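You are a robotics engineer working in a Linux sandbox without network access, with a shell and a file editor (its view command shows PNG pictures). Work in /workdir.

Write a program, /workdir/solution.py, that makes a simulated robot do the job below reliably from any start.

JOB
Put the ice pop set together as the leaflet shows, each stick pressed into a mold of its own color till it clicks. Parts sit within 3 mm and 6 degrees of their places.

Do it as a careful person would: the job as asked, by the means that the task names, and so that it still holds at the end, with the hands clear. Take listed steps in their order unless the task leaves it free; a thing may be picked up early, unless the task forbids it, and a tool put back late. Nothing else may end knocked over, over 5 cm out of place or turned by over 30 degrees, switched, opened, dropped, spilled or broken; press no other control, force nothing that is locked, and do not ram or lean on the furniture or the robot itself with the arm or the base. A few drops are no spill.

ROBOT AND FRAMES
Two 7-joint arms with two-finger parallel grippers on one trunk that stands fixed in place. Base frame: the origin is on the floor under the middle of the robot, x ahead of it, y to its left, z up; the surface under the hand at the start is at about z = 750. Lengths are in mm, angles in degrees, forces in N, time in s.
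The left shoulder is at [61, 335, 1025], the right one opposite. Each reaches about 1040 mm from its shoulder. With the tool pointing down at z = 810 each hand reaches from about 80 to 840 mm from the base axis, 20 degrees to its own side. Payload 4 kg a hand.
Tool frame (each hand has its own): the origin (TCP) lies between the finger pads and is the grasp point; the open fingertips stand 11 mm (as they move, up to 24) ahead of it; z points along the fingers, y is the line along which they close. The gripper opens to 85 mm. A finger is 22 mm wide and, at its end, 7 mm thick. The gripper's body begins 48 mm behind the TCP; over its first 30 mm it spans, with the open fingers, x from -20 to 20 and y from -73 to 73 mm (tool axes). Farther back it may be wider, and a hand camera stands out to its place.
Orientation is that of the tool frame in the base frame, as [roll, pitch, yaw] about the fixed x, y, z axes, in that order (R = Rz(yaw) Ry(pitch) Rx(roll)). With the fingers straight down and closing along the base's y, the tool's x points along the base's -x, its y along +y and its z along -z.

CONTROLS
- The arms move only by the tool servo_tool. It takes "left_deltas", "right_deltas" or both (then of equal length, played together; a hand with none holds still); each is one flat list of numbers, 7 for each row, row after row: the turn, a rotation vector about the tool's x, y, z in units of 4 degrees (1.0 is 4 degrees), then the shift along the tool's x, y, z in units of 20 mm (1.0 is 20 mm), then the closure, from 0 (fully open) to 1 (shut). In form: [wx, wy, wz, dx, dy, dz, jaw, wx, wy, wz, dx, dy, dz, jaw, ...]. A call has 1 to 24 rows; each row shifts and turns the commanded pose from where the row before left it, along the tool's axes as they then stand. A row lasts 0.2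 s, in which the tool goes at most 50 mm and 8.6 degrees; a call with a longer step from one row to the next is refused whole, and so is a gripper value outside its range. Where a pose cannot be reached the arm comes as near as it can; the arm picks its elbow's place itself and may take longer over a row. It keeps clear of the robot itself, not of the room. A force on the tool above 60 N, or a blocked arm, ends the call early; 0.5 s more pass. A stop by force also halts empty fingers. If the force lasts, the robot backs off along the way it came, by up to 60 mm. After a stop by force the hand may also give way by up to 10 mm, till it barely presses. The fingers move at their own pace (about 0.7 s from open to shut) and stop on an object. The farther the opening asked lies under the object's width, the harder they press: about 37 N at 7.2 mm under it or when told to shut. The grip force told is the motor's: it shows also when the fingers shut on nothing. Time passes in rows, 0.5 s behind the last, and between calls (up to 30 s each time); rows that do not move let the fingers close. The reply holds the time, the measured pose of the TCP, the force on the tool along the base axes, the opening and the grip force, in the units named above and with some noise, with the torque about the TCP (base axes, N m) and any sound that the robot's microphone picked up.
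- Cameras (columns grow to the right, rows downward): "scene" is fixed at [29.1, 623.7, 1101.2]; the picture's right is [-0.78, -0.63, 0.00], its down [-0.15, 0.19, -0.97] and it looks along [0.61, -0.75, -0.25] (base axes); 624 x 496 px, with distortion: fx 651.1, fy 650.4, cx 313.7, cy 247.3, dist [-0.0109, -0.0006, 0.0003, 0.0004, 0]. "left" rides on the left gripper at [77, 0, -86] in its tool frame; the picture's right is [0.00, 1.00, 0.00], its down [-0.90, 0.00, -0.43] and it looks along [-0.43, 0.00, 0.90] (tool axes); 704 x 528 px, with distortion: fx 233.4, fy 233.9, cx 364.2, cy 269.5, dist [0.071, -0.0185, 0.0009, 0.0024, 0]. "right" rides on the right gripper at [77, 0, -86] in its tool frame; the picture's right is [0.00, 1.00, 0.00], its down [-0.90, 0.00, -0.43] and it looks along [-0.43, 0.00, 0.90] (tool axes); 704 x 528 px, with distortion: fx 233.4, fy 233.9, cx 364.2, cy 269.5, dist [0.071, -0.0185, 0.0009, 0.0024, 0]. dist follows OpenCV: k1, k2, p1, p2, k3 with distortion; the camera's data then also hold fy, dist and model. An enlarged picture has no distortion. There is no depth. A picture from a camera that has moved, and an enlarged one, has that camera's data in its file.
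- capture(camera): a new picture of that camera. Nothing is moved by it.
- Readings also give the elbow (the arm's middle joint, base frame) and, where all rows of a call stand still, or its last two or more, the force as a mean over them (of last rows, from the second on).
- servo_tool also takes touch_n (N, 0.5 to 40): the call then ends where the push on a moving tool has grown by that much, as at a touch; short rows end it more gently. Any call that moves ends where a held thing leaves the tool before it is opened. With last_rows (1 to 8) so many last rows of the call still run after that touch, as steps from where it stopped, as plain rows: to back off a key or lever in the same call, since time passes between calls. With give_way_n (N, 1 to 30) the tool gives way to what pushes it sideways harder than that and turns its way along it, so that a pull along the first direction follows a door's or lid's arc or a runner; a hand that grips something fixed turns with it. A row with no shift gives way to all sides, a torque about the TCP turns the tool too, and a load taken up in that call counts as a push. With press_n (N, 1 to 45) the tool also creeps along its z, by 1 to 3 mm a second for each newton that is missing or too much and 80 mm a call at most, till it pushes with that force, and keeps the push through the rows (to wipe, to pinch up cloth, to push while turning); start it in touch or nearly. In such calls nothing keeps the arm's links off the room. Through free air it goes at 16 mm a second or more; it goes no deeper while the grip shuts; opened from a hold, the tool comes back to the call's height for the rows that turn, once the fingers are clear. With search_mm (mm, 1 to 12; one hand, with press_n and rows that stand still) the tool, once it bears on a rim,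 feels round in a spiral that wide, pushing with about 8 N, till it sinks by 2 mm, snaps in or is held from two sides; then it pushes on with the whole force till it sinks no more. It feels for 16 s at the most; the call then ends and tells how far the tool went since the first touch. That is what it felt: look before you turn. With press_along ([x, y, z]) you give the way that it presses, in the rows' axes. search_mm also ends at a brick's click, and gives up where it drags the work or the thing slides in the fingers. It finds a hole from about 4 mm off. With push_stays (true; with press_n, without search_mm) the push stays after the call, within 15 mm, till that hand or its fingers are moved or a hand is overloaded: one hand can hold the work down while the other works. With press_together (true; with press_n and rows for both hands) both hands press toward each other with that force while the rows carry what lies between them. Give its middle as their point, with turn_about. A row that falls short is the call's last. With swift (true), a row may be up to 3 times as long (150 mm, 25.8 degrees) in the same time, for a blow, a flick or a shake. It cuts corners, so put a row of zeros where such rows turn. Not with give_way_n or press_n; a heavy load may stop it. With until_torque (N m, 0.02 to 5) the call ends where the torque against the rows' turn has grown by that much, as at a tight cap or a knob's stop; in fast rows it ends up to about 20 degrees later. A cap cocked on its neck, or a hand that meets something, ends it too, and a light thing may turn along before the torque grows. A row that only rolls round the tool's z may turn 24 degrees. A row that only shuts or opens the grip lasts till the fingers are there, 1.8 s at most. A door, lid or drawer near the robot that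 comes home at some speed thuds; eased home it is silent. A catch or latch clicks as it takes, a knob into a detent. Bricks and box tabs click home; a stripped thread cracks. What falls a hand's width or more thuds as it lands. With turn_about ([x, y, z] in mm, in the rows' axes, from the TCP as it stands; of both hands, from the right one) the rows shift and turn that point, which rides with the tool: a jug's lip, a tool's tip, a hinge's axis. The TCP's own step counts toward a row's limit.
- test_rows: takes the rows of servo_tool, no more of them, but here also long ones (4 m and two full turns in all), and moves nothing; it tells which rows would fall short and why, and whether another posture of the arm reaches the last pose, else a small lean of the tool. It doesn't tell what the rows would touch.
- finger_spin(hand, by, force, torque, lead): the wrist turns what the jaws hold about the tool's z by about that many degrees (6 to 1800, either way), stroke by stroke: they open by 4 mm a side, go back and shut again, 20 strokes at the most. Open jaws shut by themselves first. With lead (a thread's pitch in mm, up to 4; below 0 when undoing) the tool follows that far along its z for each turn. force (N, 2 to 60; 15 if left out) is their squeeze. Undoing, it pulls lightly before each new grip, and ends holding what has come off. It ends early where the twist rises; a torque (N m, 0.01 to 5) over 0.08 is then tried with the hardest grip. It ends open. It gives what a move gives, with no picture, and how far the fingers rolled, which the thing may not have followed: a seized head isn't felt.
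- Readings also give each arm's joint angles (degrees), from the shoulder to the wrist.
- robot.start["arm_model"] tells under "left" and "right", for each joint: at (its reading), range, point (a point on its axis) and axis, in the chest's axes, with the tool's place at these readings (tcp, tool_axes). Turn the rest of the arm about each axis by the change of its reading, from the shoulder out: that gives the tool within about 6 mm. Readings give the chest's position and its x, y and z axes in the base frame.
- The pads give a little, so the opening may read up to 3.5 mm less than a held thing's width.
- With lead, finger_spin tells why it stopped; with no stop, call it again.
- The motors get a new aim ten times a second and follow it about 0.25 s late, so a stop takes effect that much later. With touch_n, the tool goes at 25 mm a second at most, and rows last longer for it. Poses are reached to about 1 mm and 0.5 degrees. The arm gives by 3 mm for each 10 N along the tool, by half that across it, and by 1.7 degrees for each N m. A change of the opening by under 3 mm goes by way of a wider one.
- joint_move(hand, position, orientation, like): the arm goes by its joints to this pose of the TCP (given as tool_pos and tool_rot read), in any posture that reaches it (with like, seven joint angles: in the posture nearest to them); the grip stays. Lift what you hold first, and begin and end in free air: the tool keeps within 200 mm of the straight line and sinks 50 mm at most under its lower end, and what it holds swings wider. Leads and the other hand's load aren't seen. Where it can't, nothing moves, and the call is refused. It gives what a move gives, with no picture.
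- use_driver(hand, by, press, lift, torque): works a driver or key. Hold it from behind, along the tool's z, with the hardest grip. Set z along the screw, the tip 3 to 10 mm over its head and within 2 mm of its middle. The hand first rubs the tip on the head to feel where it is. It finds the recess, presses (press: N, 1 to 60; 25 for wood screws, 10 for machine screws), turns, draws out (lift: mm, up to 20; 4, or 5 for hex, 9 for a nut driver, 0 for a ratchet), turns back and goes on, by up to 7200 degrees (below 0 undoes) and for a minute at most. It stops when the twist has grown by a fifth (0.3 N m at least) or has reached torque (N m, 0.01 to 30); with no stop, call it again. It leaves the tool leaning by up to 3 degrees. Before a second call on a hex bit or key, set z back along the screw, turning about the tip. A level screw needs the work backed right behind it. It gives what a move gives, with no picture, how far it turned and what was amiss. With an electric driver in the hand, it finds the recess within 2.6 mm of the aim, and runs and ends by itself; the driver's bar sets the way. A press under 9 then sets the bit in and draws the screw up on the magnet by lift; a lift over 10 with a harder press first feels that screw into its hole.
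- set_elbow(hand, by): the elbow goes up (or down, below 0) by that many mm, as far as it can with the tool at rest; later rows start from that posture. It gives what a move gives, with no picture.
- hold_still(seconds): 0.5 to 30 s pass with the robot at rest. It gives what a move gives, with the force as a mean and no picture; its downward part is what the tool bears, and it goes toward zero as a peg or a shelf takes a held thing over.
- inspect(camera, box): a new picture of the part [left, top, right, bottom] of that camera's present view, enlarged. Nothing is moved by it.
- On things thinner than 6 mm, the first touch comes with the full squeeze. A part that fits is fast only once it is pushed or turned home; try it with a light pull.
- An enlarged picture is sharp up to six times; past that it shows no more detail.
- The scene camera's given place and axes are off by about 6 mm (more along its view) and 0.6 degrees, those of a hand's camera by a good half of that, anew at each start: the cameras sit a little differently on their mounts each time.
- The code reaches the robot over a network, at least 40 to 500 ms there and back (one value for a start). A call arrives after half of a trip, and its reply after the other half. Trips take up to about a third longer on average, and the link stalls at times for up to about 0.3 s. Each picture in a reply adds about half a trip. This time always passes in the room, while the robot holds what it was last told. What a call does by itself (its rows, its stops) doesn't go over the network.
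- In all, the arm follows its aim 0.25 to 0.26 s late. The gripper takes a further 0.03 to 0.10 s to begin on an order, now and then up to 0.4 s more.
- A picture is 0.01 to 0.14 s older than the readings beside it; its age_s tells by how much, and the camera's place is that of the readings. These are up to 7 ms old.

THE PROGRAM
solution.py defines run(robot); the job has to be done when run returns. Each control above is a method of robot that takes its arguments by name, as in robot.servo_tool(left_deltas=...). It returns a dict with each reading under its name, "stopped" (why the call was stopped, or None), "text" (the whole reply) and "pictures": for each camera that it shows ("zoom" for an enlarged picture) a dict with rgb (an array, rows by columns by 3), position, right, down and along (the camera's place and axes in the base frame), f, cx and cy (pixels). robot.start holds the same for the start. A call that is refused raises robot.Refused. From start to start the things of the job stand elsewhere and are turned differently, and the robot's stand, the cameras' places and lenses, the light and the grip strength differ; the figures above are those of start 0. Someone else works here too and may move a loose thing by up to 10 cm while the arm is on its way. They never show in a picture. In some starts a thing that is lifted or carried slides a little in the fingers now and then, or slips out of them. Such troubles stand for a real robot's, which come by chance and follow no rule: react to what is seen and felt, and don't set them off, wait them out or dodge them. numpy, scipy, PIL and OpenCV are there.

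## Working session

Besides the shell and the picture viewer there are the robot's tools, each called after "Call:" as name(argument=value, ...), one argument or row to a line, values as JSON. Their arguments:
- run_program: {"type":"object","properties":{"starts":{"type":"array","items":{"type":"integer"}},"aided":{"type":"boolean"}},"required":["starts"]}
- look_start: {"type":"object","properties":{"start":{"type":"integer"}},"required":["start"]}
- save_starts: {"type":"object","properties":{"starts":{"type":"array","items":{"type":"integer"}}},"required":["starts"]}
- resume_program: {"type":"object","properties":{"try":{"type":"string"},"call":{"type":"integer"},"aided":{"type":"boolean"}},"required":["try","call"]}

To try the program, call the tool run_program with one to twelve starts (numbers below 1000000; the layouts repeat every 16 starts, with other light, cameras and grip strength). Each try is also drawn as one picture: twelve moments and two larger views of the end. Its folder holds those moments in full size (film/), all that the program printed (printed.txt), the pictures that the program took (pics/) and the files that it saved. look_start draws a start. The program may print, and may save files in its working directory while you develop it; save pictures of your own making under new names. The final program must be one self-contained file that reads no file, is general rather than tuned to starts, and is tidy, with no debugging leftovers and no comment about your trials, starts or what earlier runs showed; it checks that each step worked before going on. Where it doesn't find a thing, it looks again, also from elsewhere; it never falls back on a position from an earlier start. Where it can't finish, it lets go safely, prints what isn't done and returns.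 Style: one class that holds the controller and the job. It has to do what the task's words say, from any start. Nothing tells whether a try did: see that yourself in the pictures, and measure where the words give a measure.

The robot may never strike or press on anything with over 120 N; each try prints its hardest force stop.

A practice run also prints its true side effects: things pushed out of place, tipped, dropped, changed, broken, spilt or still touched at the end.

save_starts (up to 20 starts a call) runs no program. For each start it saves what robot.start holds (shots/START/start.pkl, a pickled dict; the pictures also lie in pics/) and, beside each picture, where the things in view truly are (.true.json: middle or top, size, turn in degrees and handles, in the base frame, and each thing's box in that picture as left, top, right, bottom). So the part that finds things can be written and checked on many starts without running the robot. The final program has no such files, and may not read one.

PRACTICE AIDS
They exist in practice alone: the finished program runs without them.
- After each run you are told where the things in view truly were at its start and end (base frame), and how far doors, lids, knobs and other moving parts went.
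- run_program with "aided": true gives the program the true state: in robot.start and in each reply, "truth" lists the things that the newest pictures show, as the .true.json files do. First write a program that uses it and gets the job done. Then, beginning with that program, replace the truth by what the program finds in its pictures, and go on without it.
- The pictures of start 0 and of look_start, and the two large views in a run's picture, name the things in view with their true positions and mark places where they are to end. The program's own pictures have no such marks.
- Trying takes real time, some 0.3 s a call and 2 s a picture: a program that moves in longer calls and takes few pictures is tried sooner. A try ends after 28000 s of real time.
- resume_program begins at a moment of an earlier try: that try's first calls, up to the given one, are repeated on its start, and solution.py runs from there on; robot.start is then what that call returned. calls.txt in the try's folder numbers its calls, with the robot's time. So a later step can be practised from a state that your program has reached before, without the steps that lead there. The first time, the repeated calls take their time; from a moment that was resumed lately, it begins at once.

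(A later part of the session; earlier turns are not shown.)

Call:
run_program(
  starts=[16,17,18,21,22,23,24,25,27,29],
  aided=true,
)

```text
start 16: the program ran to its end; ended at 857 s after 440 calls; force stops 0; side effects: none; picture: runs/013_start16/film.png
truly, at the start (base frame, mm): blue stand leg middle [693.0, 55.0, 804.0], turned -90.0 degrees; blue stand leg middle [693.0, -295.0, 804.0], turned -90.0 degrees; white rack plate middle [698.0, -120.0, 776.0], turned -90.0 degrees; red ice pop mold middle [628.0, 247.0, 805.0], turned 63.0 degrees; yellow ice pop mold middle [694.0, 100.0, 805.0], turned -161.0 degrees; green ice pop mold middle [396.0, 115.0, 763.0], turned 78.0 degrees; green ice pop mold middle [704.0, 170.0, 805.0], turned 135.0 degrees; red ice pop mold middle [530.0, 294.0, 805.0], turned -165.0 degrees; yellow ice pop mold middle [629.0, 146.0, 805.0], turned 92.0 degrees; red ice pop stick middle [525.0, -292.0, 779.0], turned -171.0 degrees; yellow ice pop stick middle [636.0, -350.0, 779.0], turned -112.0 degrees; green ice pop stick middle [421.0, -326.0, 767.0], turned -134.0 degrees; green ice pop stick middle [414.0, -91.0, 766.0], turned -56.0 degrees; red ice pop stick middle [387.0, -159.0, 766.0], turned -14.0 degrees; yellow ice pop stick middle [410.0, -464.0, 767.0], turned 2.0 degrees; ice pop stand foot middle [538.0, -120.0, 775.0], turned -90.0 degrees
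truly, at the end (base frame, mm): blue stand leg middle [539.0, -228.0, 810.0], turned 90.0 degrees; blue stand leg middle [538.0, -12.0, 810.0], turned 90.0 degrees; white rack plate middle [539.0, -120.0, 852.0], turned -90.0 degrees; red ice pop mold middle [572.0, -56.0, 817.0], turned 90.0 degrees; yellow ice pop mold middle [571.0, -121.0, 817.0], turned -90.0 degrees; green ice pop mold middle [570.0, -185.0, 817.0], turned -86.0 degrees; green ice pop mold middle [507.0, -56.0, 817.0], turned 91.0 degrees; red ice pop mold middle [506.0, -121.0, 817.0], turned -88.0 degrees; yellow ice pop mold middle [507.0, -185.0, 817.0], turned 90.0 degrees; red ice pop stick middle [571.0, -57.0, 858.0], turned 90.0 degrees; yellow ice pop stick middle [507.0, -186.0, 858.0], turned 90.0 degrees; green ice pop stick middle [570.0, -186.0, 858.0], turned 93.0 degrees; green ice pop stick middle [507.0, -56.0, 858.0], turned -89.0 degrees; red ice pop stick middle [506.0, -121.0, 858.0], turned -90.0 degrees; yellow ice pop stick middle [571.0, -120.0, 858.0], turned 89.0 degrees; tray divider middle [388.0, 641.0, 788.0], turned -90.0 degrees
The set is put together.

start 17: the program ran to its end; ended at 1025 s after 464 calls; force stops 0; side effects: none; picture: runs/013_start17/film.png
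truly, at the start (base frame, mm): blue stand leg middle [693.0, 205.0, 804.0], turned -90.0 degrees; blue stand leg middle [693.0, -145.0, 804.0], turned -90.0 degrees; white rack plate middle [698.0, 30.0, 776.0], turned -90.0 degrees; red ice pop mold middle [679.0, 275.0, 805.0], turned 92.0 degrees; yellow ice pop mold middle [645.0, 416.0, 805.0], turned -36.0 degrees; green ice pop mold middle [406.0, 318.0, 793.0], turned -17.0 degrees; green ice pop mold middle [406.0, 204.0, 793.0], turned -121.0 degrees; red ice pop mold middle [422.0, 395.0, 793.0], turned 160.0 degrees; yellow ice pop mold middle [573.0, 415.0, 805.0], turned 164.0 degrees; red ice pop stick middle [547.0, -373.0, 779.0], turned 164.0 degrees; yellow ice pop stick middle [650.0, -290.0, 779.0], turned 167.0 degrees; green ice pop stick middle [503.0, -196.0, 812.0], turned 91.0 degrees; green ice pop stick middle [423.0, -71.0, 766.0], turned -68.0 degrees; red ice pop stick middle [445.0, -295.0, 776.0], turned 82.0 degrees; yellow ice pop stick middle [690.0, -228.0, 779.0], turned 22.0 degrees; ice pop stand foot middle [538.0, 30.0, 775.0], turned -90.0 degrees
truly, at the end (base frame, mm): blue stand leg middle [539.0, -78.0, 810.0], turned -90.0 degrees; blue stand leg middle [538.0, 138.0, 810.0], turned 90.0 degrees; white rack plate middle [539.0, 30.0, 852.0], turned -90.0 degrees; red ice pop mold middle [506.0, 30.0, 817.0], turned 90.0 degrees; yellow ice pop mold middle [572.0, 30.0, 817.0], turned -90.0 degrees; green ice pop mold middle [507.0, 94.0, 817.0], turned 91.0 degrees; green ice pop mold middle [571.0, -34.0, 817.0], turned 91.0 degrees; red ice pop mold middle [571.0, 94.0, 817.0], turned 88.0 degrees; yellow ice pop mold middle [507.0, -35.0, 817.0], turned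 -89.0 degrees; red ice pop stick middle [506.0, 31.0, 858.0], turned 91.0 degrees; yellow ice pop stick middle [507.0, -35.0, 858.0], turned 91.0 degrees; green ice pop stick middle [571.0, -35.0, 858.0], turned 90.0 degrees; green ice pop stick middle [507.0, 95.0, 858.0], turned -89.0 degrees; red ice pop stick middle [570.0, 94.0, 858.0], turned 92.0 degrees; yellow ice pop stick middle [571.0, 31.0, 858.0], turned 87.0 degrees
the red stick slipped out; looking again
The set is put together.

start 18: the program ran to its end; ended at 1351 s after 540 calls; force stops 0; side effects: none; picture: runs/013_start18/film.png
truly, at the start (base frame, mm): blue stand leg middle [743.0, 205.0, 804.0], turned -90.0 degrees; blue stand leg middle [743.0, -145.0, 804.0], turned -90.0 degrees; white rack plate middle [748.0, 30.0, 776.0], turned -90.0 degrees; red ice pop mold middle [679.0, 432.0, 805.0], turned 80.0 degrees; yellow ice pop mold middle [788.0, 281.0, 805.0], turned -91.0 degrees; green ice pop mold middle [710.0, 287.0, 805.0], turned 164.0 degrees; green ice pop mold middle [460.0, 363.0, 793.0], turned -131.0 degrees; red ice pop mold middle [519.0, 446.0, 805.0], turned -94.0 degrees; yellow ice pop mold middle [463.0, 178.0, 793.0], turned -112.0 degrees; red ice pop stick middle [511.0, -327.0, 779.0], turned 170.0 degrees; yellow ice pop stick middle [631.0, -366.0, 779.0], turned -58.0 degrees; green ice pop stick middle [593.0, -340.0, 779.0], turned -11.0 degrees; green ice pop stick middle [752.0, -191.0, 779.0], turned 108.0 degrees; red ice pop stick middle [709.0, -304.0, 779.0], turned -45.0 degrees; yellow ice pop stick middle [660.0, -299.0, 778.0], turned -146.0 degrees; ice pop stand foot middle [588.0, 30.0, 775.0], turned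 -90.0 degrees
truly, at the end (base frame, mm): blue stand leg middle [589.0, -78.0, 810.0], turned -90.0 degrees; blue stand leg middle [588.0, 138.0, 810.0], turned -90.0 degrees; white rack plate middle [588.0, 31.0, 852.0], turned -90.0 degrees; red ice pop mold middle [557.0, 31.0, 817.0], turned 92.0 degrees; yellow ice pop mold middle [557.0, -33.0, 817.0], turned -90.0 degrees; green ice pop mold middle [621.0, -33.0, 817.0], turned 92.0 degrees; green ice pop mold middle [555.0, 94.0, 817.0], turned 90.0 degrees; red ice pop mold middle [620.0, 94.0, 817.0], turned 90.0 degrees; yellow ice pop mold middle [621.0, 31.0, 817.0], turned -89.0 degrees; red ice pop stick middle [557.0, 31.0, 858.0], turned 90.0 degrees; yellow ice pop stick middle [557.0, -33.0, 858.0], turned -90.0 degrees; green ice pop stick middle [556.0, 94.0, 858.0], turned 90.0 degrees; green ice pop stick middle [621.0, -33.0, 858.0], turned 89.0 degrees; red ice pop stick middle [619.0, 94.0, 858.0], turned 88.0 degrees; yellow ice pop stick middle [620.0, 31.0, 858.0], turned -90.0 degrees
the white plate slipped out; looking again
the yellow stick slipped out; looking again
the red stick slipped out; looking again
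The set is put together.

start 21: the program ran to its end; ended at 3974 s after 1550 calls; force stops 0; side effects: none; picture: runs/013_start21/film.png
truly, at the start (base frame, mm): blue stand leg middle [693.0, 255.0, 804.0], turned -90.0 degrees; blue stand leg middle [693.0, -95.0, 804.0], turned -90.0 degrees; white rack plate middle [698.0, 80.0, 776.0], turned -90.0 degrees; red ice pop mold middle [616.0, 255.0, 805.0], turned -96.0 degrees; yellow ice pop mold middle [455.0, 323.0, 805.0], turned -81.0 degrees; green ice pop mold middle [626.0, 473.0, 805.0], turned -105.0 degrees; green ice pop mold middle [497.0, 495.0, 805.0], turned 53.0 degrees; red ice pop mold middle [386.0, 254.0, 763.0], turned -104.0 degrees; yellow ice pop mold middle [703.0, 326.0, 805.0], turned 162.0 degrees; red ice pop stick middle [671.0, -234.0, 779.0], turned -148.0 degrees; yellow ice pop stick middle [373.0, 74.0, 767.0], turned 156.0 degrees; green ice pop stick middle [656.0, -293.0, 779.0], turned -97.0 degrees; green ice pop stick middle [448.0, -312.0, 779.0], turned 143.0 degrees; red ice pop stick middle [624.0, -152.0, 779.0], turned 175.0 degrees; yellow ice pop stick middle [263.0, -72.0, 767.0], turned -92.0 degrees; ice pop stand foot middle [538.0, 80.0, 775.0], turned -90.0 degrees
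truly, at the end (base frame, mm): blue stand leg middle [315.0, 430.0, 754.0], turned 176.0 degrees; blue stand leg middle [538.0, 188.0, 810.0], turned -90.0 degrees; white rack plate middle [698.0, 80.0, 776.0], turned -90.0 degrees; red ice pop mold middle [616.0, 255.0, 805.0], turned -96.0 degrees; yellow ice pop mold middle [455.0, 323.0, 805.0], turned -81.0 degrees; green ice pop mold middle [626.0, 473.0, 805.0], turned -105.0 degrees; green ice pop mold middle [497.0, 495.0, 805.0], turned 53.0 degrees; red ice pop mold middle [386.0, 254.0, 763.0], turned -104.0 degrees; yellow ice pop mold middle [703.0, 326.0, 805.0], turned 162.0 degrees; red ice pop stick middle [671.0, -234.0, 779.0], turned -148.0 degrees; yellow ice pop stick middle [373.0, 74.0, 767.0], turned 156.0 degrees; green ice pop stick middle [656.0, -293.0, 779.0], turned -97.0 degrees; green ice pop stick middle [448.0, -312.0, 779.0], turned 143.0 degrees; red ice pop stick middle [313.0, -220.0, 767.0], turned 167.0 degrees; yellow ice pop stick middle [263.0, -72.0, 767.0], turned -92.0 degrees
the blue leg slipped out; looking again
the blue leg slipped out; looking again
the blue leg slipped out; looking again
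the blue leg slipped out; looking again
the blue leg slipped out; looking again
the blue leg slipped out; looking again
the blue leg slipped out; looking again
Not done: blue leg, white plate, yellow mold, red mold, red mold, green mold, green mold, yellow mold, red stick, yellow stick, green stick, green stick, red stick, yellow stick

start 22: the program ran to its end; ended at 52 s after 29 calls; force stops 0; side effects: none; picture: runs/013_start22/film.png
truly, at the start (base frame, mm): blue stand leg middle [743.0, 105.0, 804.0], turned -90.0 degrees; blue stand leg middle [743.0, -245.0, 804.0], turned -90.0 degrees; white rack plate middle [748.0, -70.0, 776.0], turned -90.0 degrees; red ice pop mold middle [678.0, 288.0, 805.0], turned 59.0 degrees; yellow ice pop mold middle [460.0, 180.0, 793.0], turned -102.0 degrees; green ice pop mold middle [715.0, 184.0, 805.0], turned 144.0 degrees; green ice pop mold middle [597.0, 344.0, 805.0], turned -31.0 degrees; red ice pop mold middle [804.0, 189.0, 805.0], turned 133.0 degrees; yellow ice pop mold middle [511.0, 97.0, 805.0], turned -125.0 degrees; red ice pop stick middle [547.0, -458.0, 779.0], turned 67.0 degrees; yellow ice pop stick middle [455.0, -100.0, 767.0], turned -39.0 degrees; green ice pop stick middle [740.0, -396.0, 779.0], turned 124.0 degrees; green ice pop stick middle [387.0, -358.0, 767.0], turned 94.0 degrees; red ice pop stick middle [513.0, -302.0, 779.0], turned -95.0 degrees; yellow ice pop stick middle [735.0, -288.0, 779.0], turned -127.0 degrees; ice pop stand foot middle [588.0, -70.0, 775.0], turned -90.0 degrees
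truly, at the end (base frame, mm): blue stand leg middle [743.0, 105.0, 804.0], turned -90.0 degrees; blue stand leg middle [743.0, -245.0, 804.0], turned -90.0 degrees; white rack plate middle [748.0, -70.0, 776.0], turned -90.0 degrees; red ice pop mold middle [678.0, 288.0, 805.0], turned 59.0 degrees; yellow ice pop mold middle [460.0, 180.0, 793.0], turned -102.0 degrees; green ice pop mold middle [715.0, 184.0, 805.0], turned 144.0 degrees; green ice pop mold middle [597.0, 344.0, 805.0], turned -31.0 degrees; red ice pop mold middle [804.0, 189.0, 805.0], turned 133.0 degrees; yellow ice pop mold middle [511.0, 97.0, 805.0], turned -125.0 degrees; red ice pop stick middle [547.0, -458.0, 779.0], turned 67.0 degrees; yellow ice pop stick middle [455.0, -100.0, 767.0], turned -39.0 degrees; green ice pop stick middle [740.0, -396.0, 779.0], turned 124.0 degrees; green ice pop stick middle [387.0, -358.0, 767.0], turned 94.0 degrees; red ice pop stick middle [513.0, -302.0, 779.0], turned -95.0 degrees; yellow ice pop stick middle [735.0, -288.0, 779.0], turned -127.0 degrees; tray divider middle [438.0, 691.0, 788.0], turned -90.0 degrees
Stopped: the left arm has no free way.
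Not done: the whole set

start 23: the program ran to its end; ended at 1094 s after 510 calls; force stops 0; side effects: none; picture: runs/013_start23/film.png
truly, at the start (base frame, mm): blue stand leg middle [693.0, 205.0, 804.0], turned -90.0 degrees; blue stand leg middle [693.0, -145.0, 804.0], turned -90.0 degrees; white rack plate middle [698.0, 30.0, 776.0], turned -90.0 degrees; red ice pop mold middle [686.0, 347.0, 805.0], turned -1.0 degrees; yellow ice pop mold middle [417.0, 354.0, 793.0], turned -16.0 degrees; green ice pop mold middle [378.0, 168.0, 763.0], turned 91.0 degrees; green ice pop mold middle [547.0, 438.0, 805.0], turned 103.0 degrees; red ice pop mold middle [697.0, 286.0, 805.0], turned -43.0 degrees; yellow ice pop mold middle [624.0, 435.0, 805.0], turned 162.0 degrees; red ice pop stick middle [391.0, -257.0, 767.0], turned 164.0 degrees; yellow ice pop stick middle [557.0, -407.0, 770.0], turned 88.0 degrees; green ice pop stick middle [689.0, -330.0, 779.0], turned 76.0 degrees; green ice pop stick middle [576.0, -132.0, 779.0], turned 115.0 degrees; red ice pop stick middle [459.0, -256.0, 779.0], turned -141.0 degrees; yellow ice pop stick middle [685.0, -208.0, 779.0], turned -126.0 degrees; ice pop stand foot middle [538.0, 30.0, 775.0], turned -90.0 degrees
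truly, at the end (base frame, mm): blue stand leg middle [539.0, -78.0, 810.0], turned -90.0 degrees; blue stand leg middle [538.0, 138.0, 810.0], turned 90.0 degrees; white rack plate middle [539.0, 30.0, 852.0], turned -90.0 degrees; red ice pop mold middle [571.0, 94.0, 817.0], turned -90.0 degrees; yellow ice pop mold middle [506.0, -35.0, 817.0], turned -89.0 degrees; green ice pop mold middle [571.0, -33.0, 817.0], turned -94.0 degrees; green ice pop mold middle [507.0, 95.0, 817.0], turned -90.0 degrees; red ice pop mold middle [506.0, 29.0, 817.0], turned -89.0 degrees; yellow ice pop mold middle [571.0, 30.0, 817.0], turned 90.0 degrees; red ice pop stick middle [571.0, 94.0, 858.0], turned 91.0 degrees; yellow ice pop stick middle [506.0, -34.0, 858.0], turned 91.0 degrees; green ice pop stick middle [507.0, 94.0, 858.0], turned 90.0 degrees; green ice pop stick middle [570.0, -34.0, 858.0], turned 92.0 degrees; red ice pop stick middle [506.0, 29.0, 858.0], turned -90.0 degrees; yellow ice pop stick middle [571.0, 30.0, 858.0], turned 93.0 degrees; tray divider middle [388.0, 791.0, 788.0], turned -90.0 degrees
The set is put together.

start 24: the program ran to its end; ended at 1231 s after 563 calls; force stops 0; side effects: none; picture: runs/013_start24/film.png
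truly, at the start (base frame, mm): blue stand leg middle [693.0, 255.0, 804.0], turned -90.0 degrees; blue stand leg middle [693.0, -95.0, 804.0], turned -90.0 degrees; white rack plate middle [698.0, 80.0, 776.0], turned -90.0 degrees; red ice pop mold middle [647.0, 312.0, 805.0], turned -75.0 degrees; yellow ice pop mold middle [477.0, 545.0, 763.0], turned 174.0 degrees; green ice pop mold middle [430.0, 226.0, 793.0], turned 95.0 degrees; green ice pop mold middle [638.0, 384.0, 805.0], turned -45.0 degrees; red ice pop mold middle [421.0, 154.0, 793.0], turned -126.0 degrees; yellow ice pop mold middle [738.0, 334.0, 805.0], turned -6.0 degrees; red ice pop stick middle [660.0, -184.0, 779.0], turned 39.0 degrees; yellow ice pop stick middle [538.0, -213.0, 779.0], turned 12.0 degrees; green ice pop stick middle [457.0, -215.0, 779.0], turned 29.0 degrees; green ice pop stick middle [515.0, -305.0, 779.0], turned 84.0 degrees; red ice pop stick middle [576.0, -344.0, 779.0], turned 0.0 degrees; yellow ice pop stick middle [340.0, -156.0, 767.0], turned -64.0 degrees; ice pop stand foot middle [538.0, 80.0, 775.0], turned -90.0 degrees
truly, at the end (base frame, mm): blue stand leg middle [539.0, -28.0, 810.0], turned 90.0 degrees; blue stand leg middle [539.0, 188.0, 810.0], turned -90.0 degrees; white rack plate middle [539.0, 80.0, 852.0], turned -90.0 degrees; red ice pop mold middle [507.0, 80.0, 817.0], turned -90.0 degrees; yellow ice pop mold middle [507.0, 16.0, 817.0], turned -91.0 degrees; green ice pop mold middle [571.0, 16.0, 817.0], turned -90.0 degrees; green ice pop mold middle [506.0, 143.0, 817.0], turned 90.0 degrees; red ice pop mold middle [571.0, 145.0, 817.0], turned -92.0 degrees; yellow ice pop mold middle [570.0, 80.0, 817.0], turned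 -89.0 degrees; red ice pop stick middle [507.0, 81.0, 858.0], turned 92.0 degrees; yellow ice pop stick middle [507.0, 17.0, 858.0], turned 90.0 degrees; green ice pop stick middle [506.0, 145.0, 858.0], turned 89.0 degrees; green ice pop stick middle [571.0, 15.0, 858.0], turned 90.0 degrees; red ice pop stick middle [571.0, 146.0, 858.0], turned 89.0 degrees; yellow ice pop stick middle [570.0, 80.0, 858.0], turned 89.0 degrees
the yellow mold slipped out; looking again
the yellow stick slipped out; looking again
The set is put together.

start 25: the program ran to its end; ended at 1276 s after 535 calls; force stops 0; side effects: none; picture: runs/013_start25/film.png
truly, at the start (base frame, mm): blue stand leg middle [743.0, 105.0, 804.0], turned -90.0 degrees; blue stand leg middle [743.0, -245.0, 804.0], turned -90.0 degrees; white rack plate middle [748.0, -70.0, 776.0], turned -90.0 degrees; red ice pop mold middle [692.0, 296.0, 805.0], turned 104.0 degrees; yellow ice pop mold middle [531.0, 403.0, 763.0], turned 42.0 degrees; green ice pop mold middle [476.0, 244.0, 793.0], turned 117.0 degrees; green ice pop mold middle [717.0, 225.0, 805.0], turned 33.0 degrees; red ice pop mold middle [762.0, 151.0, 805.0], turned -103.0 degrees; yellow ice pop mold middle [623.0, 130.0, 805.0], turned -90.0 degrees; red ice pop stick middle [704.0, -411.0, 779.0], turned 127.0 degrees; yellow ice pop stick middle [678.0, -255.0, 779.0], turned -128.0 degrees; green ice pop stick middle [676.0, -327.0, 779.0], turned -163.0 degrees; green ice pop stick middle [505.0, -276.0, 780.0], turned -56.0 degrees; red ice pop stick middle [511.0, -416.0, 779.0], turned -32.0 degrees; yellow ice pop stick middle [579.0, -311.0, 795.0], turned -85.0 degrees; ice pop stand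 foot middle [588.0, -70.0, 775.0], turned -90.0 degrees
truly, at the end (base frame, mm): blue stand leg middle [588.0, -178.0, 810.0], turned -90.0 degrees; blue stand leg middle [589.0, 38.0, 810.0], turned -90.0 degrees; white rack plate middle [589.0, -70.0, 852.0], turned -90.0 degrees; red ice pop mold middle [556.0, -71.0, 817.0], turned -88.0 degrees; yellow ice pop mold middle [557.0, -135.0, 817.0], turned -86.0 degrees; green ice pop mold middle [557.0, -5.0, 817.0], turned -90.0 degrees; green ice pop mold middle [621.0, -136.0, 817.0], turned -89.0 degrees; red ice pop mold middle [621.0, -7.0, 817.0], turned -93.0 degrees; yellow ice pop mold middle [622.0, -70.0, 817.0], turned -89.0 degrees; red ice pop stick middle [621.0, -7.0, 858.0], turned 90.0 degrees; yellow ice pop stick middle [557.0, -135.0, 858.0], turned 90.0 degrees; green ice pop stick middle [557.0, -6.0, 858.0], turned 90.0 degrees; green ice pop stick middle [620.0, -136.0, 858.0], turned 91.0 degrees; red ice pop stick middle [556.0, -71.0, 858.0], turned -90.0 degrees; yellow ice pop stick middle [621.0, -70.0, 858.0], turned -90.0 degrees; tray divider middle [438.0, 691.0, 788.0], turned -90.0 degrees
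The set is put together.

start 27: the program ran to its end; ended at 907 s after 469 calls; force stops 0; side effects: none; picture: runs/013_start27/film.png
truly, at the start (base frame, mm): blue stand leg middle [693.0, 255.0, 804.0], turned -90.0 degrees; blue stand leg middle [693.0, -95.0, 804.0], turned -90.0 degrees; white rack plate middle [698.0, 80.0, 776.0], turned -90.0 degrees; red ice pop mold middle [410.0, 428.0, 793.0], turned -157.0 degrees; yellow ice pop mold middle [744.0, 329.0, 805.0], turned 132.0 degrees; green ice pop mold middle [555.0, 520.0, 793.0], turned -18.0 degrees; green ice pop mold middle [647.0, 419.0, 805.0], turned -28.0 degrees; red ice pop mold middle [367.0, 147.0, 763.0], turned 96.0 degrees; yellow ice pop mold middle [629.0, 306.0, 805.0], turned 70.0 degrees; red ice pop stick middle [564.0, -356.0, 767.0], turned 7.0 degrees; yellow ice pop stick middle [541.0, -215.0, 779.0], turned 171.0 degrees; green ice pop stick middle [496.0, -355.0, 770.0], turned 53.0 degrees; green ice pop stick middle [402.0, -209.0, 767.0], turned -170.0 degrees; red ice pop stick middle [486.0, -101.0, 812.0], turned 25.0 degrees; yellow ice pop stick middle [716.0, -241.0, 779.0], turned 107.0 degrees; grey prep board middle [613.0, 80.0, 779.0], turned -90.0 degrees
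truly, at the end (base frame, mm): blue stand leg middle [538.0, -28.0, 810.0], turned 90.0 degrees; blue stand leg middle [538.0, 188.0, 810.0], turned -90.0 degrees; white rack plate middle [539.0, 80.0, 852.0], turned -90.0 degrees; red ice pop mold middle [506.0, 80.0, 817.0], turned 90.0 degrees; yellow ice pop mold middle [506.0, 15.0, 817.0], turned 89.0 degrees; green ice pop mold middle [571.0, 15.0, 817.0], turned -89.0 degrees; green ice pop mold middle [506.0, 143.0, 817.0], turned 90.0 degrees; red ice pop mold middle [571.0, 145.0, 817.0], turned -91.0 degrees; yellow ice pop mold middle [572.0, 81.0, 817.0], turned 91.0 degrees; red ice pop stick middle [506.0, 80.0, 858.0], turned 90.0 degrees; yellow ice pop stick middle [506.0, 16.0, 858.0], turned 90.0 degrees; green ice pop stick middle [506.0, 144.0, 858.0], turned 90.0 degrees; green ice pop stick middle [571.0, 16.0, 858.0], turned 90.0 degrees; red ice pop stick middle [571.0, 145.0, 858.0], turned -91.0 degrees; yellow ice pop stick middle [571.0, 80.0, 858.0], turned 89.0 degrees
The set is put together.

start 29: the program ran to its end; ended at 1212 s after 522 calls; force stops 0; side effects: none; picture: runs/013_start29/film.png
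truly, at the start (base frame, mm): blue stand leg middle [693.0, 55.0, 804.0], turned -90.0 degrees; blue stand leg middle [693.0, -295.0, 804.0], turned -90.0 degrees; white rack plate middle [698.0, -120.0, 776.0], turned -90.0 degrees; red ice pop mold middle [520.0, 320.0, 793.0], turned -53.0 degrees; yellow ice pop mold middle [416.0, 46.0, 793.0], turned 142.0 degrees; green ice pop mold middle [404.0, -178.0, 793.0], turned -171.0 degrees; green ice pop mold middle [669.0, 183.0, 805.0], turned 158.0 degrees; red ice pop mold middle [636.0, 105.0, 805.0], turned 119.0 degrees; yellow ice pop mold middle [451.0, 233.0, 805.0], turned -89.0 degrees; red ice pop stick middle [637.0, -410.0, 779.0], turned -95.0 degrees; yellow ice pop stick middle [400.0, -299.0, 767.0], turned 158.0 degrees; green ice pop stick middle [562.0, -515.0, 779.0], turned 34.0 degrees; green ice pop stick middle [717.0, -395.0, 779.0], turned 18.0 degrees; red ice pop stick middle [464.0, -300.0, 779.0], turned 12.0 degrees; yellow ice pop stick middle [322.0, -99.0, 767.0], turned -77.0 degrees; ice pop stand foot middle [538.0, -120.0, 775.0], turned -90.0 degrees
truly, at the end (base frame, mm): blue stand leg middle [539.0, -228.0, 810.0], turned 90.0 degrees; blue stand leg middle [539.0, -12.0, 810.0], turned -90.0 degrees; white rack plate middle [539.0, -120.0, 852.0], turned -90.0 degrees; red ice pop mold middle [507.0, -121.0, 817.0], turned -90.0 degrees; yellow ice pop mold middle [572.0, -119.0, 817.0], turned 90.0 degrees; green ice pop mold middle [571.0, -183.0, 817.0], turned 89.0 degrees; green ice pop mold middle [506.0, -55.0, 817.0], turned -91.0 degrees; red ice pop mold middle [572.0, -55.0, 817.0], turned -89.0 degrees; yellow ice pop mold middle [508.0, -184.0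, 817.0], turned -90.0 degrees; red ice pop stick middle [571.0, -55.0, 858.0], turned 89.0 degrees; yellow ice pop stick middle [508.0, -184.0, 858.0], turned 91.0 degrees; green ice pop stick middle [506.0, -55.0, 858.0], turned -88.0 degrees; green ice pop stick middle [571.0, -185.0, 858.0], turned 91.0 degrees; red ice pop stick middle [507.0, -121.0, 858.0], turned 91.0 degrees; yellow ice pop stick middle [571.0, -120.0, 858.0], turned 90.0 degrees; tray divider middle [388.0, 641.0, 788.0], turned -90.0 degrees
The set is put together.
```

```bash
cd /workdir; ls; wc -l src/*; cat lg.sh; ls runs | tail -30
```

```text
__pycache__
b.py
build.sh
chk.py
dev.py
dev2.py
e.py
fitdims.py
g0.py
gr.py
lg.sh
lib0.py
lib1.py
mont.py
pics
rect.py
runs
shots
sm.py
solution.py
src
src_v1
src_v2
start0
sub.py
t1.py
t10.py
t11.py
t12.py
t2.py
t3.py
t4.py
t5.py
t6.py
t7.py
t8.py
t9.py
v
v1.py
v2.py
v3.py
v4.py
v5.py
  299 src/a_geometry.py
  410 src/b_vision.py
  772 src/c_job.py
  118 src/core0.py
   44 src/z_dev.py
 1643 total
# lg.sh RUN PATTERN BEFORE AFTER
grep -v '^[0-9]* #[0-9]* \(red\|green\|yellow\|blue\) \[' runs/$1/log.txt | grep -v ' check .* 0\.[89]' | grep -v 'travel .* 1 \[' | grep -B${3:-6} -A${4:-3} "$2" | cut -c1-${5:-190}
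009_start7
010_start3
010_start7
011_start0
011_start1
011_start2
011_start4
011_start5
011_start6
011_start8
011_start9
012_start10
012_start11
012_start12
012_start13
012_start14
012_start15
012_start3
012_start4
012_start7
013_start16
013_start17
013_start18
013_start21
013_start22
013_start23
013_start24
013_start25
013_start27
013_start29
```

```bash
cd /workdir; cat src/a_geometry.py
```

```text
"""Puts the ice pop set together in the leaflet's order: legs, rack plate, molds, sticks.

Poses are 4x4 matrices in millimetres. A part's own frame lies in its middle, with z up as
it stands in the finished set and x along its wider side.
"""
import re
from functools import lru_cache, reduce
from itertools import product
from types import SimpleNamespace as Record

import cv2
import numpy as np
from numpy.linalg import inv, norm
from scipy import ndimage
from scipy.spatial import KDTree
from scipy.spatial.transform import Rotation


# ---------------------------------------------------------------------------- geometry

def pose(position=(0, 0, 0), rotation=np.eye(3)):
    position, rotation = np.asarray(position, float), np.asarray(rotation)
    frame = np.zeros(np.broadcast_shapes(position.shape[:-1], rotation.shape[:-2]) + (4, 4))
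    frame[..., :3, :3], frame[..., :3, 3], frame[..., 3, 3] = rotation, position, 1
    return frame


def turn(axes, degrees):
    return Rotation.from_euler(axes, degrees, degrees=True).as_matrix()


def motion(vector):
    """The pose made of a rotation vector in degrees and a shift."""
    return pose(vector[..., 3:], Rotation.from_rotvec(vector[..., :3], degrees=True).as_matrix())


def difference(start, end):
    """The turn and shift from one pose to another, in the axes of the first."""
    step = inv(start) @ end
    return np.r_[Rotation.from_matrix(step[:3, :3]).as_rotvec(degrees=True), step[:3, 3]]


def raised(frame, height):
    return pose(np.multiply.outer(height, (0, 0, 1))) @ frame


def apply(frame, points):
    return points @ np.swapaxes(frame[..., :3, :3], -1, -2) + frame[..., None, :3, 3]


def unit(vectors):
    return vectors / (norm(vectors, axis=-1, keepdims=True) + 1e-12)


def solid(*sections, corner=None, at=(0, 0)):
    """A convex body as a stack of rings, from sections (z, half length, half width).

    The rings are ellipses, or rectangles if a corner radius is given.
    """
    count = 11 if corner is None or corner > 5 else 4 if corner else 1
    angle = np.concatenate([np.linspace(0, np.pi / 2, count) + k * np.pi / 2 for k in range(4)])
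    circle = np.stack([np.cos(angle), np.sin(angle)], 1)
    quadrant = np.repeat([(1, 1), (-1, 1), (-1, -1), (1, -1)], count, axis=0)
    rings = []
    for z, *half in sections:
        radius = np.array(half if corner is None else [min(corner, *half)] * 2)
        flat = at + quadrant * (half - radius) + radius * circle
        rings.append(np.c_[flat, np.full(len(flat), z)])
    return np.array(rings)


def prism(half, z, corner=0, at=(0, 0)):
    return solid((z[0], *half), (z[1], *half), corner=corner, at=at)


def box(x, y, z):
    return prism((np.ptp(x) / 2, np.ptp(y) / 2), z, at=(np.mean(x), np.mean(y)))


def along_loop(loop, step):
    """Evenly spaced points round a closed line, with the number of the edge each lies on."""
    sides = np.roll(loop, -1, 0) - loop
    ends = np.r_[0, np.cumsum(norm(sides, axis=1))]
    way = np.arange(step / 2, ends[-1], step)
    edge = np.searchsorted(ends, way) - 1
    return loop[edge] + unit(sides[edge]) * (way - ends[edge])[:, None], edge


def thinned(points, step):
    return points[np.unique(np.round(points / step), axis=0, return_index=True)[1]]


def skin(solids, step):
    """Points all over some solids, about a step apart."""
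    points = []
    for body in solids:
        rings = [0 * body[0] + body[0].mean(0), *body, 0 * body[0] + body[-1].mean(0)]
        points += list(body)
        for low, high in zip(rings, rings[1:]):
            for loop in np.linspace(low, high, int(norm(high - low, axis=1).max() / step) + 2):
                points.append(along_loop(loop, step)[0])
    return thinned(np.vstack(points), .7 * step)


# -------------------------------------------------------------------- the set's shapes

HOLES = list(product((-64, 0, 64), (32, -32)))
SOCKETS = [(-108, 0), (108, 0)]
SOLIDS = {
    'foot': [prism((124.4, 61.9), (-13, -7.7), 20)]
    + [prism((10.5, 31.5), (-7, 13), at=at) for at in SOCKETS],
    'plate': [prism((121.9, 56.9), (-14, -8), 18), prism((28, 5), (-8, 14))],
    'leg': [prism((25, 4), (-42, 28)), solid((28, 12, 4), (40, 12, 4), (42, 10, 2), corner=0)],
    'mold': [solid((-43, 15.4, 8.5), (-41, 17.4, 10.5), (27, 21, 12.6)),
             prism((25.4, 15.4), (27, 43), None)],
    'stick': [prism((6.1, 1.4), (-48, -4)), prism((15.5, 9.3), (-4, 2), None),
              solid((2, 27, 16), (7, 27, 16), (8, 26, 15)),
              solid((8, 11, 5.5), (46, 11, 5.5), (48, 9, 3.5), corner=4)],
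}
# The white parts are told by the rims of their upper faces; rims of openings run backwards.
RIMS = {
    'foot': [SOLIDS['foot'][0][1]]
    + [solid((12.2, 4.3, 25.4), corner=0, at=at)[0, ::-1] for at in SOCKETS],
    'plate': [SOLIDS['plate'][0][1]]
    + [solid((-8.8, 21.8, 13.1), at=at)[0, ::-1] for at in HOLES]
    + [solid((-8.8, 4.5, 12.5), corner=0, at=at)[0, ::-1] for at in SOCKETS],
}
# The board and what is fixed to it, seen from where the foot lies: x to the right, y away.
BOARD = box((-415, 415), (-95, 245), (-25, -13))
FIXTURES = [prism((101.5, 63), (-13, 9), 12, (-271, 0))]
FIXTURES += [prism((18, 12.5), (-13, 33), 4, at) for at in product((200, 270, 340), (-35, 35))]
FIXTURES += [prism((11, 31), (-13, 1), at=(x, 155)) for x in (-175, 175)]
# Other things stand beyond the left end of the work area.
CLUTTER = box((-900, -620), (-200, 390), (45, 47))
LEAFLET = pose((0, 248, -25), turn('x', 65))
PAGE = apply(LEAFLET, box((-205, 205), (0, 295), (-3, 3)))
HUES = {'red': (0, .7), 'yellow': (45, .72), 'green': (110, .52), 'blue': (210, .58)}


@lru_cache(None)
def surface(kind, step):
    return skin(SOLIDS[kind], step)


# ------------------------------------------------------------------------ hand and arm

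SIDES = {'left': 1, 'right': -1}
MOUNT = pose((77, 0, -86), turn('zy', (90, -25.5)))
FINGER = [box((-11, 11), (0, 7), (-37.5, 0)), box((-8, 8), (7, 13.5), (-36, -6.5)),
          box((-17, 17), (0, 20), (-44, -36)), box((-20, 20), (-32, 32), (-52, -44))]
PALM = solid((-101, 30, 40), (-87, 30, 66), (-55, 24, 66), (-30, 20, 52), corner=0)
WRIST = [prism((38, 38), (-145, -101), None), prism((46, 46), (-330, -145), None),
         box((-56, -30), (-18, 18), (-120, -82)), box((30, 101), (-16, 16), (-117, -81)),
         box((35, 75), (-46, 46), (-175, -143))]
FINGER_POINTS, HAND_POINTS = skin(FINGER, 4.5), skin([PALM] + WRIST, 16)
SWIVELS = np.arange(-80, 81, 10)


def fingertip(opening):
    """How far the fingertips stand ahead of the TCP."""
    return np.sqrt(57.5 ** 2 - (opening / 2 - 5.7) ** 2) - 33


def opened(points, opening):
    """Points of one finger, measured from the tip of its face, on both fingers of an open hand."""
    shift = np.stack([0 * opening, opening / 2, fingertip(opening)], -1)[..., None, :]
    return np.concatenate([points + shift, (points + shift) * (1, -1, 1)], -2)


def hand_solids(tool, opening):
    """A hand as the cameras see it, without the room that is kept free between the fingers."""
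    finger = FINGER[:2] + [box((-14, 14), (0, 18), (-44, -36)), box((-18, 18), (-1, 32), (-75, -44))]
    fingers = [half for body in finger for half in np.split(opened(body, opening), 2, axis=1)]
    return [apply(tool, body) for body in fingers + [PALM[:3]] + WRIST]


def twists(axes):
    """The angle about each axis of a chain, from the axis before it to the axis after it."""
    a, b, c = axes[..., :-2, :], axes[..., 1:-1, :], axes[..., 2:, :]
    return np.degrees(np.arctan2((np.cross(a, c) * b).sum(-1),
                                 (a * c).sum(-1) - (a * b).sum(-1) * (c * b).sum(-1)))


def read_arm(model, chest):
    points, axes = apply(chest, np.array(model['point'])), unit(model['axis'] @ chest[:3, :3].T)
    tool = chest @ pose(model['tcp'], np.transpose(model['tool_axes']))
    links = (np.diff([*points[1::2], tool[:3, 3]], axis=0) * axes[2::2]).sum(1)
    return Record(points=points, axes=axes, tool=tool, links=links, at=np.array(model['at']),
                  limits=np.transpose(model['range']), shoulder=np.r_[points[0, :2], points[1, 2]],
                  bend=np.sign(np.cross(axes[2], axes[4]) @ axes[3]),
                  zero=model['at'] - twists(np.vstack([(1, 0, 0), axes, tool[:3, 1]])))


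def forward(arm, angles):
    """The tool's poses and the joints' places for rows of joint angles."""
    frame, joints = np.tile(np.eye(4), (len(angles), 1, 1)), []
    for point, axis, angle in zip(arm.points, arm.axes, (angles - arm.at).T):
        joints.append(apply(frame, point[None])[:, 0])
        spin = Rotation.from_rotvec(np.outer(angle, axis), degrees=True).as_matrix()
        frame = frame @ pose(point, spin) @ pose(-point)
    return frame @ arm.tool, np.stack(joints, 1)


def postures(arm, tools):
    """The joint angles that reach each tool pose, and how strained each such posture is."""
    upper, fore, hand = abs(arm.links)
    pointing = tools[:, None, :3, 2]
    wrist = tools[:, None, :3, 3] - hand * pointing
    span, out = norm(wrist - arm.shoulder, axis=-1, keepdims=True), unit(wrist - arm.shoulder)
    across = unit(np.cross((0, 0, 1), out))
    lean = np.arccos(np.clip((upper ** 2 + span ** 2 - fore ** 2) / (2 * upper * span), -1, 1))
    swivel = np.radians(SWIVELS)[:, None]
    elbow = arm.shoulder + upper * (np.cos(lean) * out + np.sin(lean) * (
        np.cos(swivel) * np.cross(out, across) + np.sin(swivel) * across))
    third, fifth, seventh = (np.sign(link) * unit(way) for link, way in zip(
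        arm.links, (elbow - arm.shoulder, wrist - elbow, pointing)))
    angles = np.concatenate([twists(np.stack(np.broadcast_arrays(
        (1., 0, 0), arm.axes[0], second * unit(np.cross(arm.axes[0], third)), third,
        arm.bend * unit(np.cross(third, fifth)), fifth, sixth * unit(np.cross(fifth, seventh)),
        seventh, tools[:, None, :3, 1]), -2)) for second, sixth in product((1, -1), (1, -1))], 1)
    angles = (angles + arm.zero + 180) % 360 - 180
    margin = np.minimum(angles - arm.limits[0], arm.limits[1] - angles)
    strain = ((np.maximum(28 - margin, 0) / 12) ** 2).sum(-1) + np.tile(SWIVELS / 50, 4) ** 2
    strain += (np.maximum(25 - abs(angles[..., 5]), 0) / 15) ** 2
    strain += ((angles[..., :5:2] / 130) ** 2).sum(-1)
    possible = (margin.min(-1) > 7) & (span[..., 0] < upper + fore - 8) & (wrist[..., 0] > 170)
    return angles, np.where(possible, strain, np.inf)


# ------------------------------------------------------------------ free room and grasps

# Where fingers can bear on each part: the part's axis along which they close, the middle and
# the half sizes of the strip they touch, the width, a price, and whether it serves for fitting.
GRIPS = {
    'leg': [('y', (0, 0, 26), (11, 14), 8, 0, True), ('x', (0, 0, 12), (4, 15), 50, 1, True),
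            ('x', (0, 0, 34), (4, 6), 24, 1, True), ('x', (0, 0, -24), (4, 16), 50, 3, False),
            ('y', (14, 0, -7), (10, 32), 8, 3, False), ('y', (-14, 0, -7), (10, 32), 8, 3, False),
            ('z', (20, 0, -7), (4, 5), 70, 2, False), ('z', (-20, 0, -7), (4, 5), 70, 2, False)],
    'plate': [('y', (0, 0, 4), (14, 9), 10, 0, True), ('x', (0, 0, 4), (5, 9), 56, 1, True)],
    'mold': [('y', (0, 0, 35), (1.5, 8), 30.6, 0, True), ('x', (0, 0, 35), (1, 8), 50.8, .7, True),
             ('x', (0, 0, -15), (1, 18), 37.6, 3, False), ('y', (0, 0, -15), (1, 18), 22.6, 3, False)],
    'stick': [('x', (0, 0, 28), (1.5, 17), 22, 0, True), ('y', (0, 0, 28), (7, 17), 11, 0, True),
              ('x', (0, 0, -26), (1.4, 18), 12.2, 2, False),
              ('z', (0, 13, 5), (2, 9), 6, 2, False), ('z', (0, -13, 5), (2, 9), 6, 2, False)],
}
CLOSING = {'x': turn('z', 90), 'y': np.eye(3), 'z': np.roll(np.eye(3), 1, 0)}
CROWDING = {7: .3, 4: .7, 2: 2, 1: np.inf}


@lru_cache(None)
def grasps(kind):
    """All ways to hold a part: the tool's pose in the part's frame, width, cost and use."""
    rows = []
    for axis, middle, half, width, price, fitting in GRIPS[kind]:
        contact, tip = pose(middle, CLOSING[axis]), fingertip(width)
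        strip = np.array(list(product((-1, 0, 1), [0], np.linspace(-1, 1, 15)))) * (half[0], 0, half[1])
        body = apply(inv(contact), surface(kind, 3))
        body = body[(abs(body) < 70).all(1)]
        for angle, along, past in product(range(-180, 180, 15), (-5, 0, 5), (-2, 1, 4, 8, 13)):
            tool = pose((0, 0, along), turn('y', angle + 180)) @ pose((0, 0, past - tip))
            x, y, z = abs(apply(inv(tool), body) * (1, 1, 0)).T
            z = tip - apply(inv(tool), body)[:, 2]
            pinched = (x < 12.5) & (z > -1.5) & (y > width / 2 + 1) & (y < width / 2 + 14)
            pad = apply(inv(tool), strip)[:, ::2] - (0, tip)
            pad = pad[(abs(pad[:, 0]) < 10) & (pad[:, 1] < -1) & (pad[:, 1] > -35)]
            if pinched.any() or ((x < 22) & (z > 35)).any() or len(pad) < 6:
                continue
            cost = (price + max(22 - norm(np.ptp(pad, axis=0)), 0) / 8
                    + max(9 + pad[:, 1].min(), 0) / 4 + abs(pad[:, 0].mean()) / 10)
            for grasp in contact @ tool @ pose(rotation=turn('z', (0, 180))):
                x, _, z = apply(inv(grasp), SOLIDS[kind][0][0]).mean(0) - MOUNT[:3, 3]
                rows.append((grasp, width, cost + 2 * (kind != 'plate' and -x > .56 * z), fitting))
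    return [np.array(column) for column in zip(*rows)]


def terrain(points, middle, reach, cell, margins, floor):
    """Maps of the greatest height round a middle, widened by each of the margins."""
    corner, size = middle[:2] - np.array(reach), 2 * reach // cell + 1
    index = np.rint((points[:, :2] - corner) / cell).astype(int)
    inside = ((index >= 0) & (index < size)).all(1)
    heights = np.full((size, size), floor, 'f4')
    np.maximum.at(heights, tuple(index[inside].T), points[inside, 2].astype('f4'))
    return Record(corner=corner, cell=cell, maps={margin: cv2.dilate(heights, cv2.getStructuringElement(
        cv2.MORPH_ELLIPSE, (2 * margin // cell + 1,) * 2)) for margin in margins})


def headroom(land, points):
    """For each margin, how far each set of points stays above the terrain."""
    size = len(next(iter(land.maps.values())))
    index = np.clip(np.rint((points[..., :2] - land.corner) / land.cell), 0, size - 1).astype(int)
    index = index[..., 0] * size + index[..., 1]
    return {margin: (points[..., 2] - heights.take(index)).min(-1)
            for margin, heights in land.maps.items()}


def crowding(land, tools, openings):
    """A cost for how close the fingers come to the terrain, going straight down to each pose."""
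    room = headroom(land, apply(tools, opened(FINGER_POINTS, openings)))
    return sum(np.where(room[margin] < 1.2, CROWDING[margin], 0) for margin in room)
```

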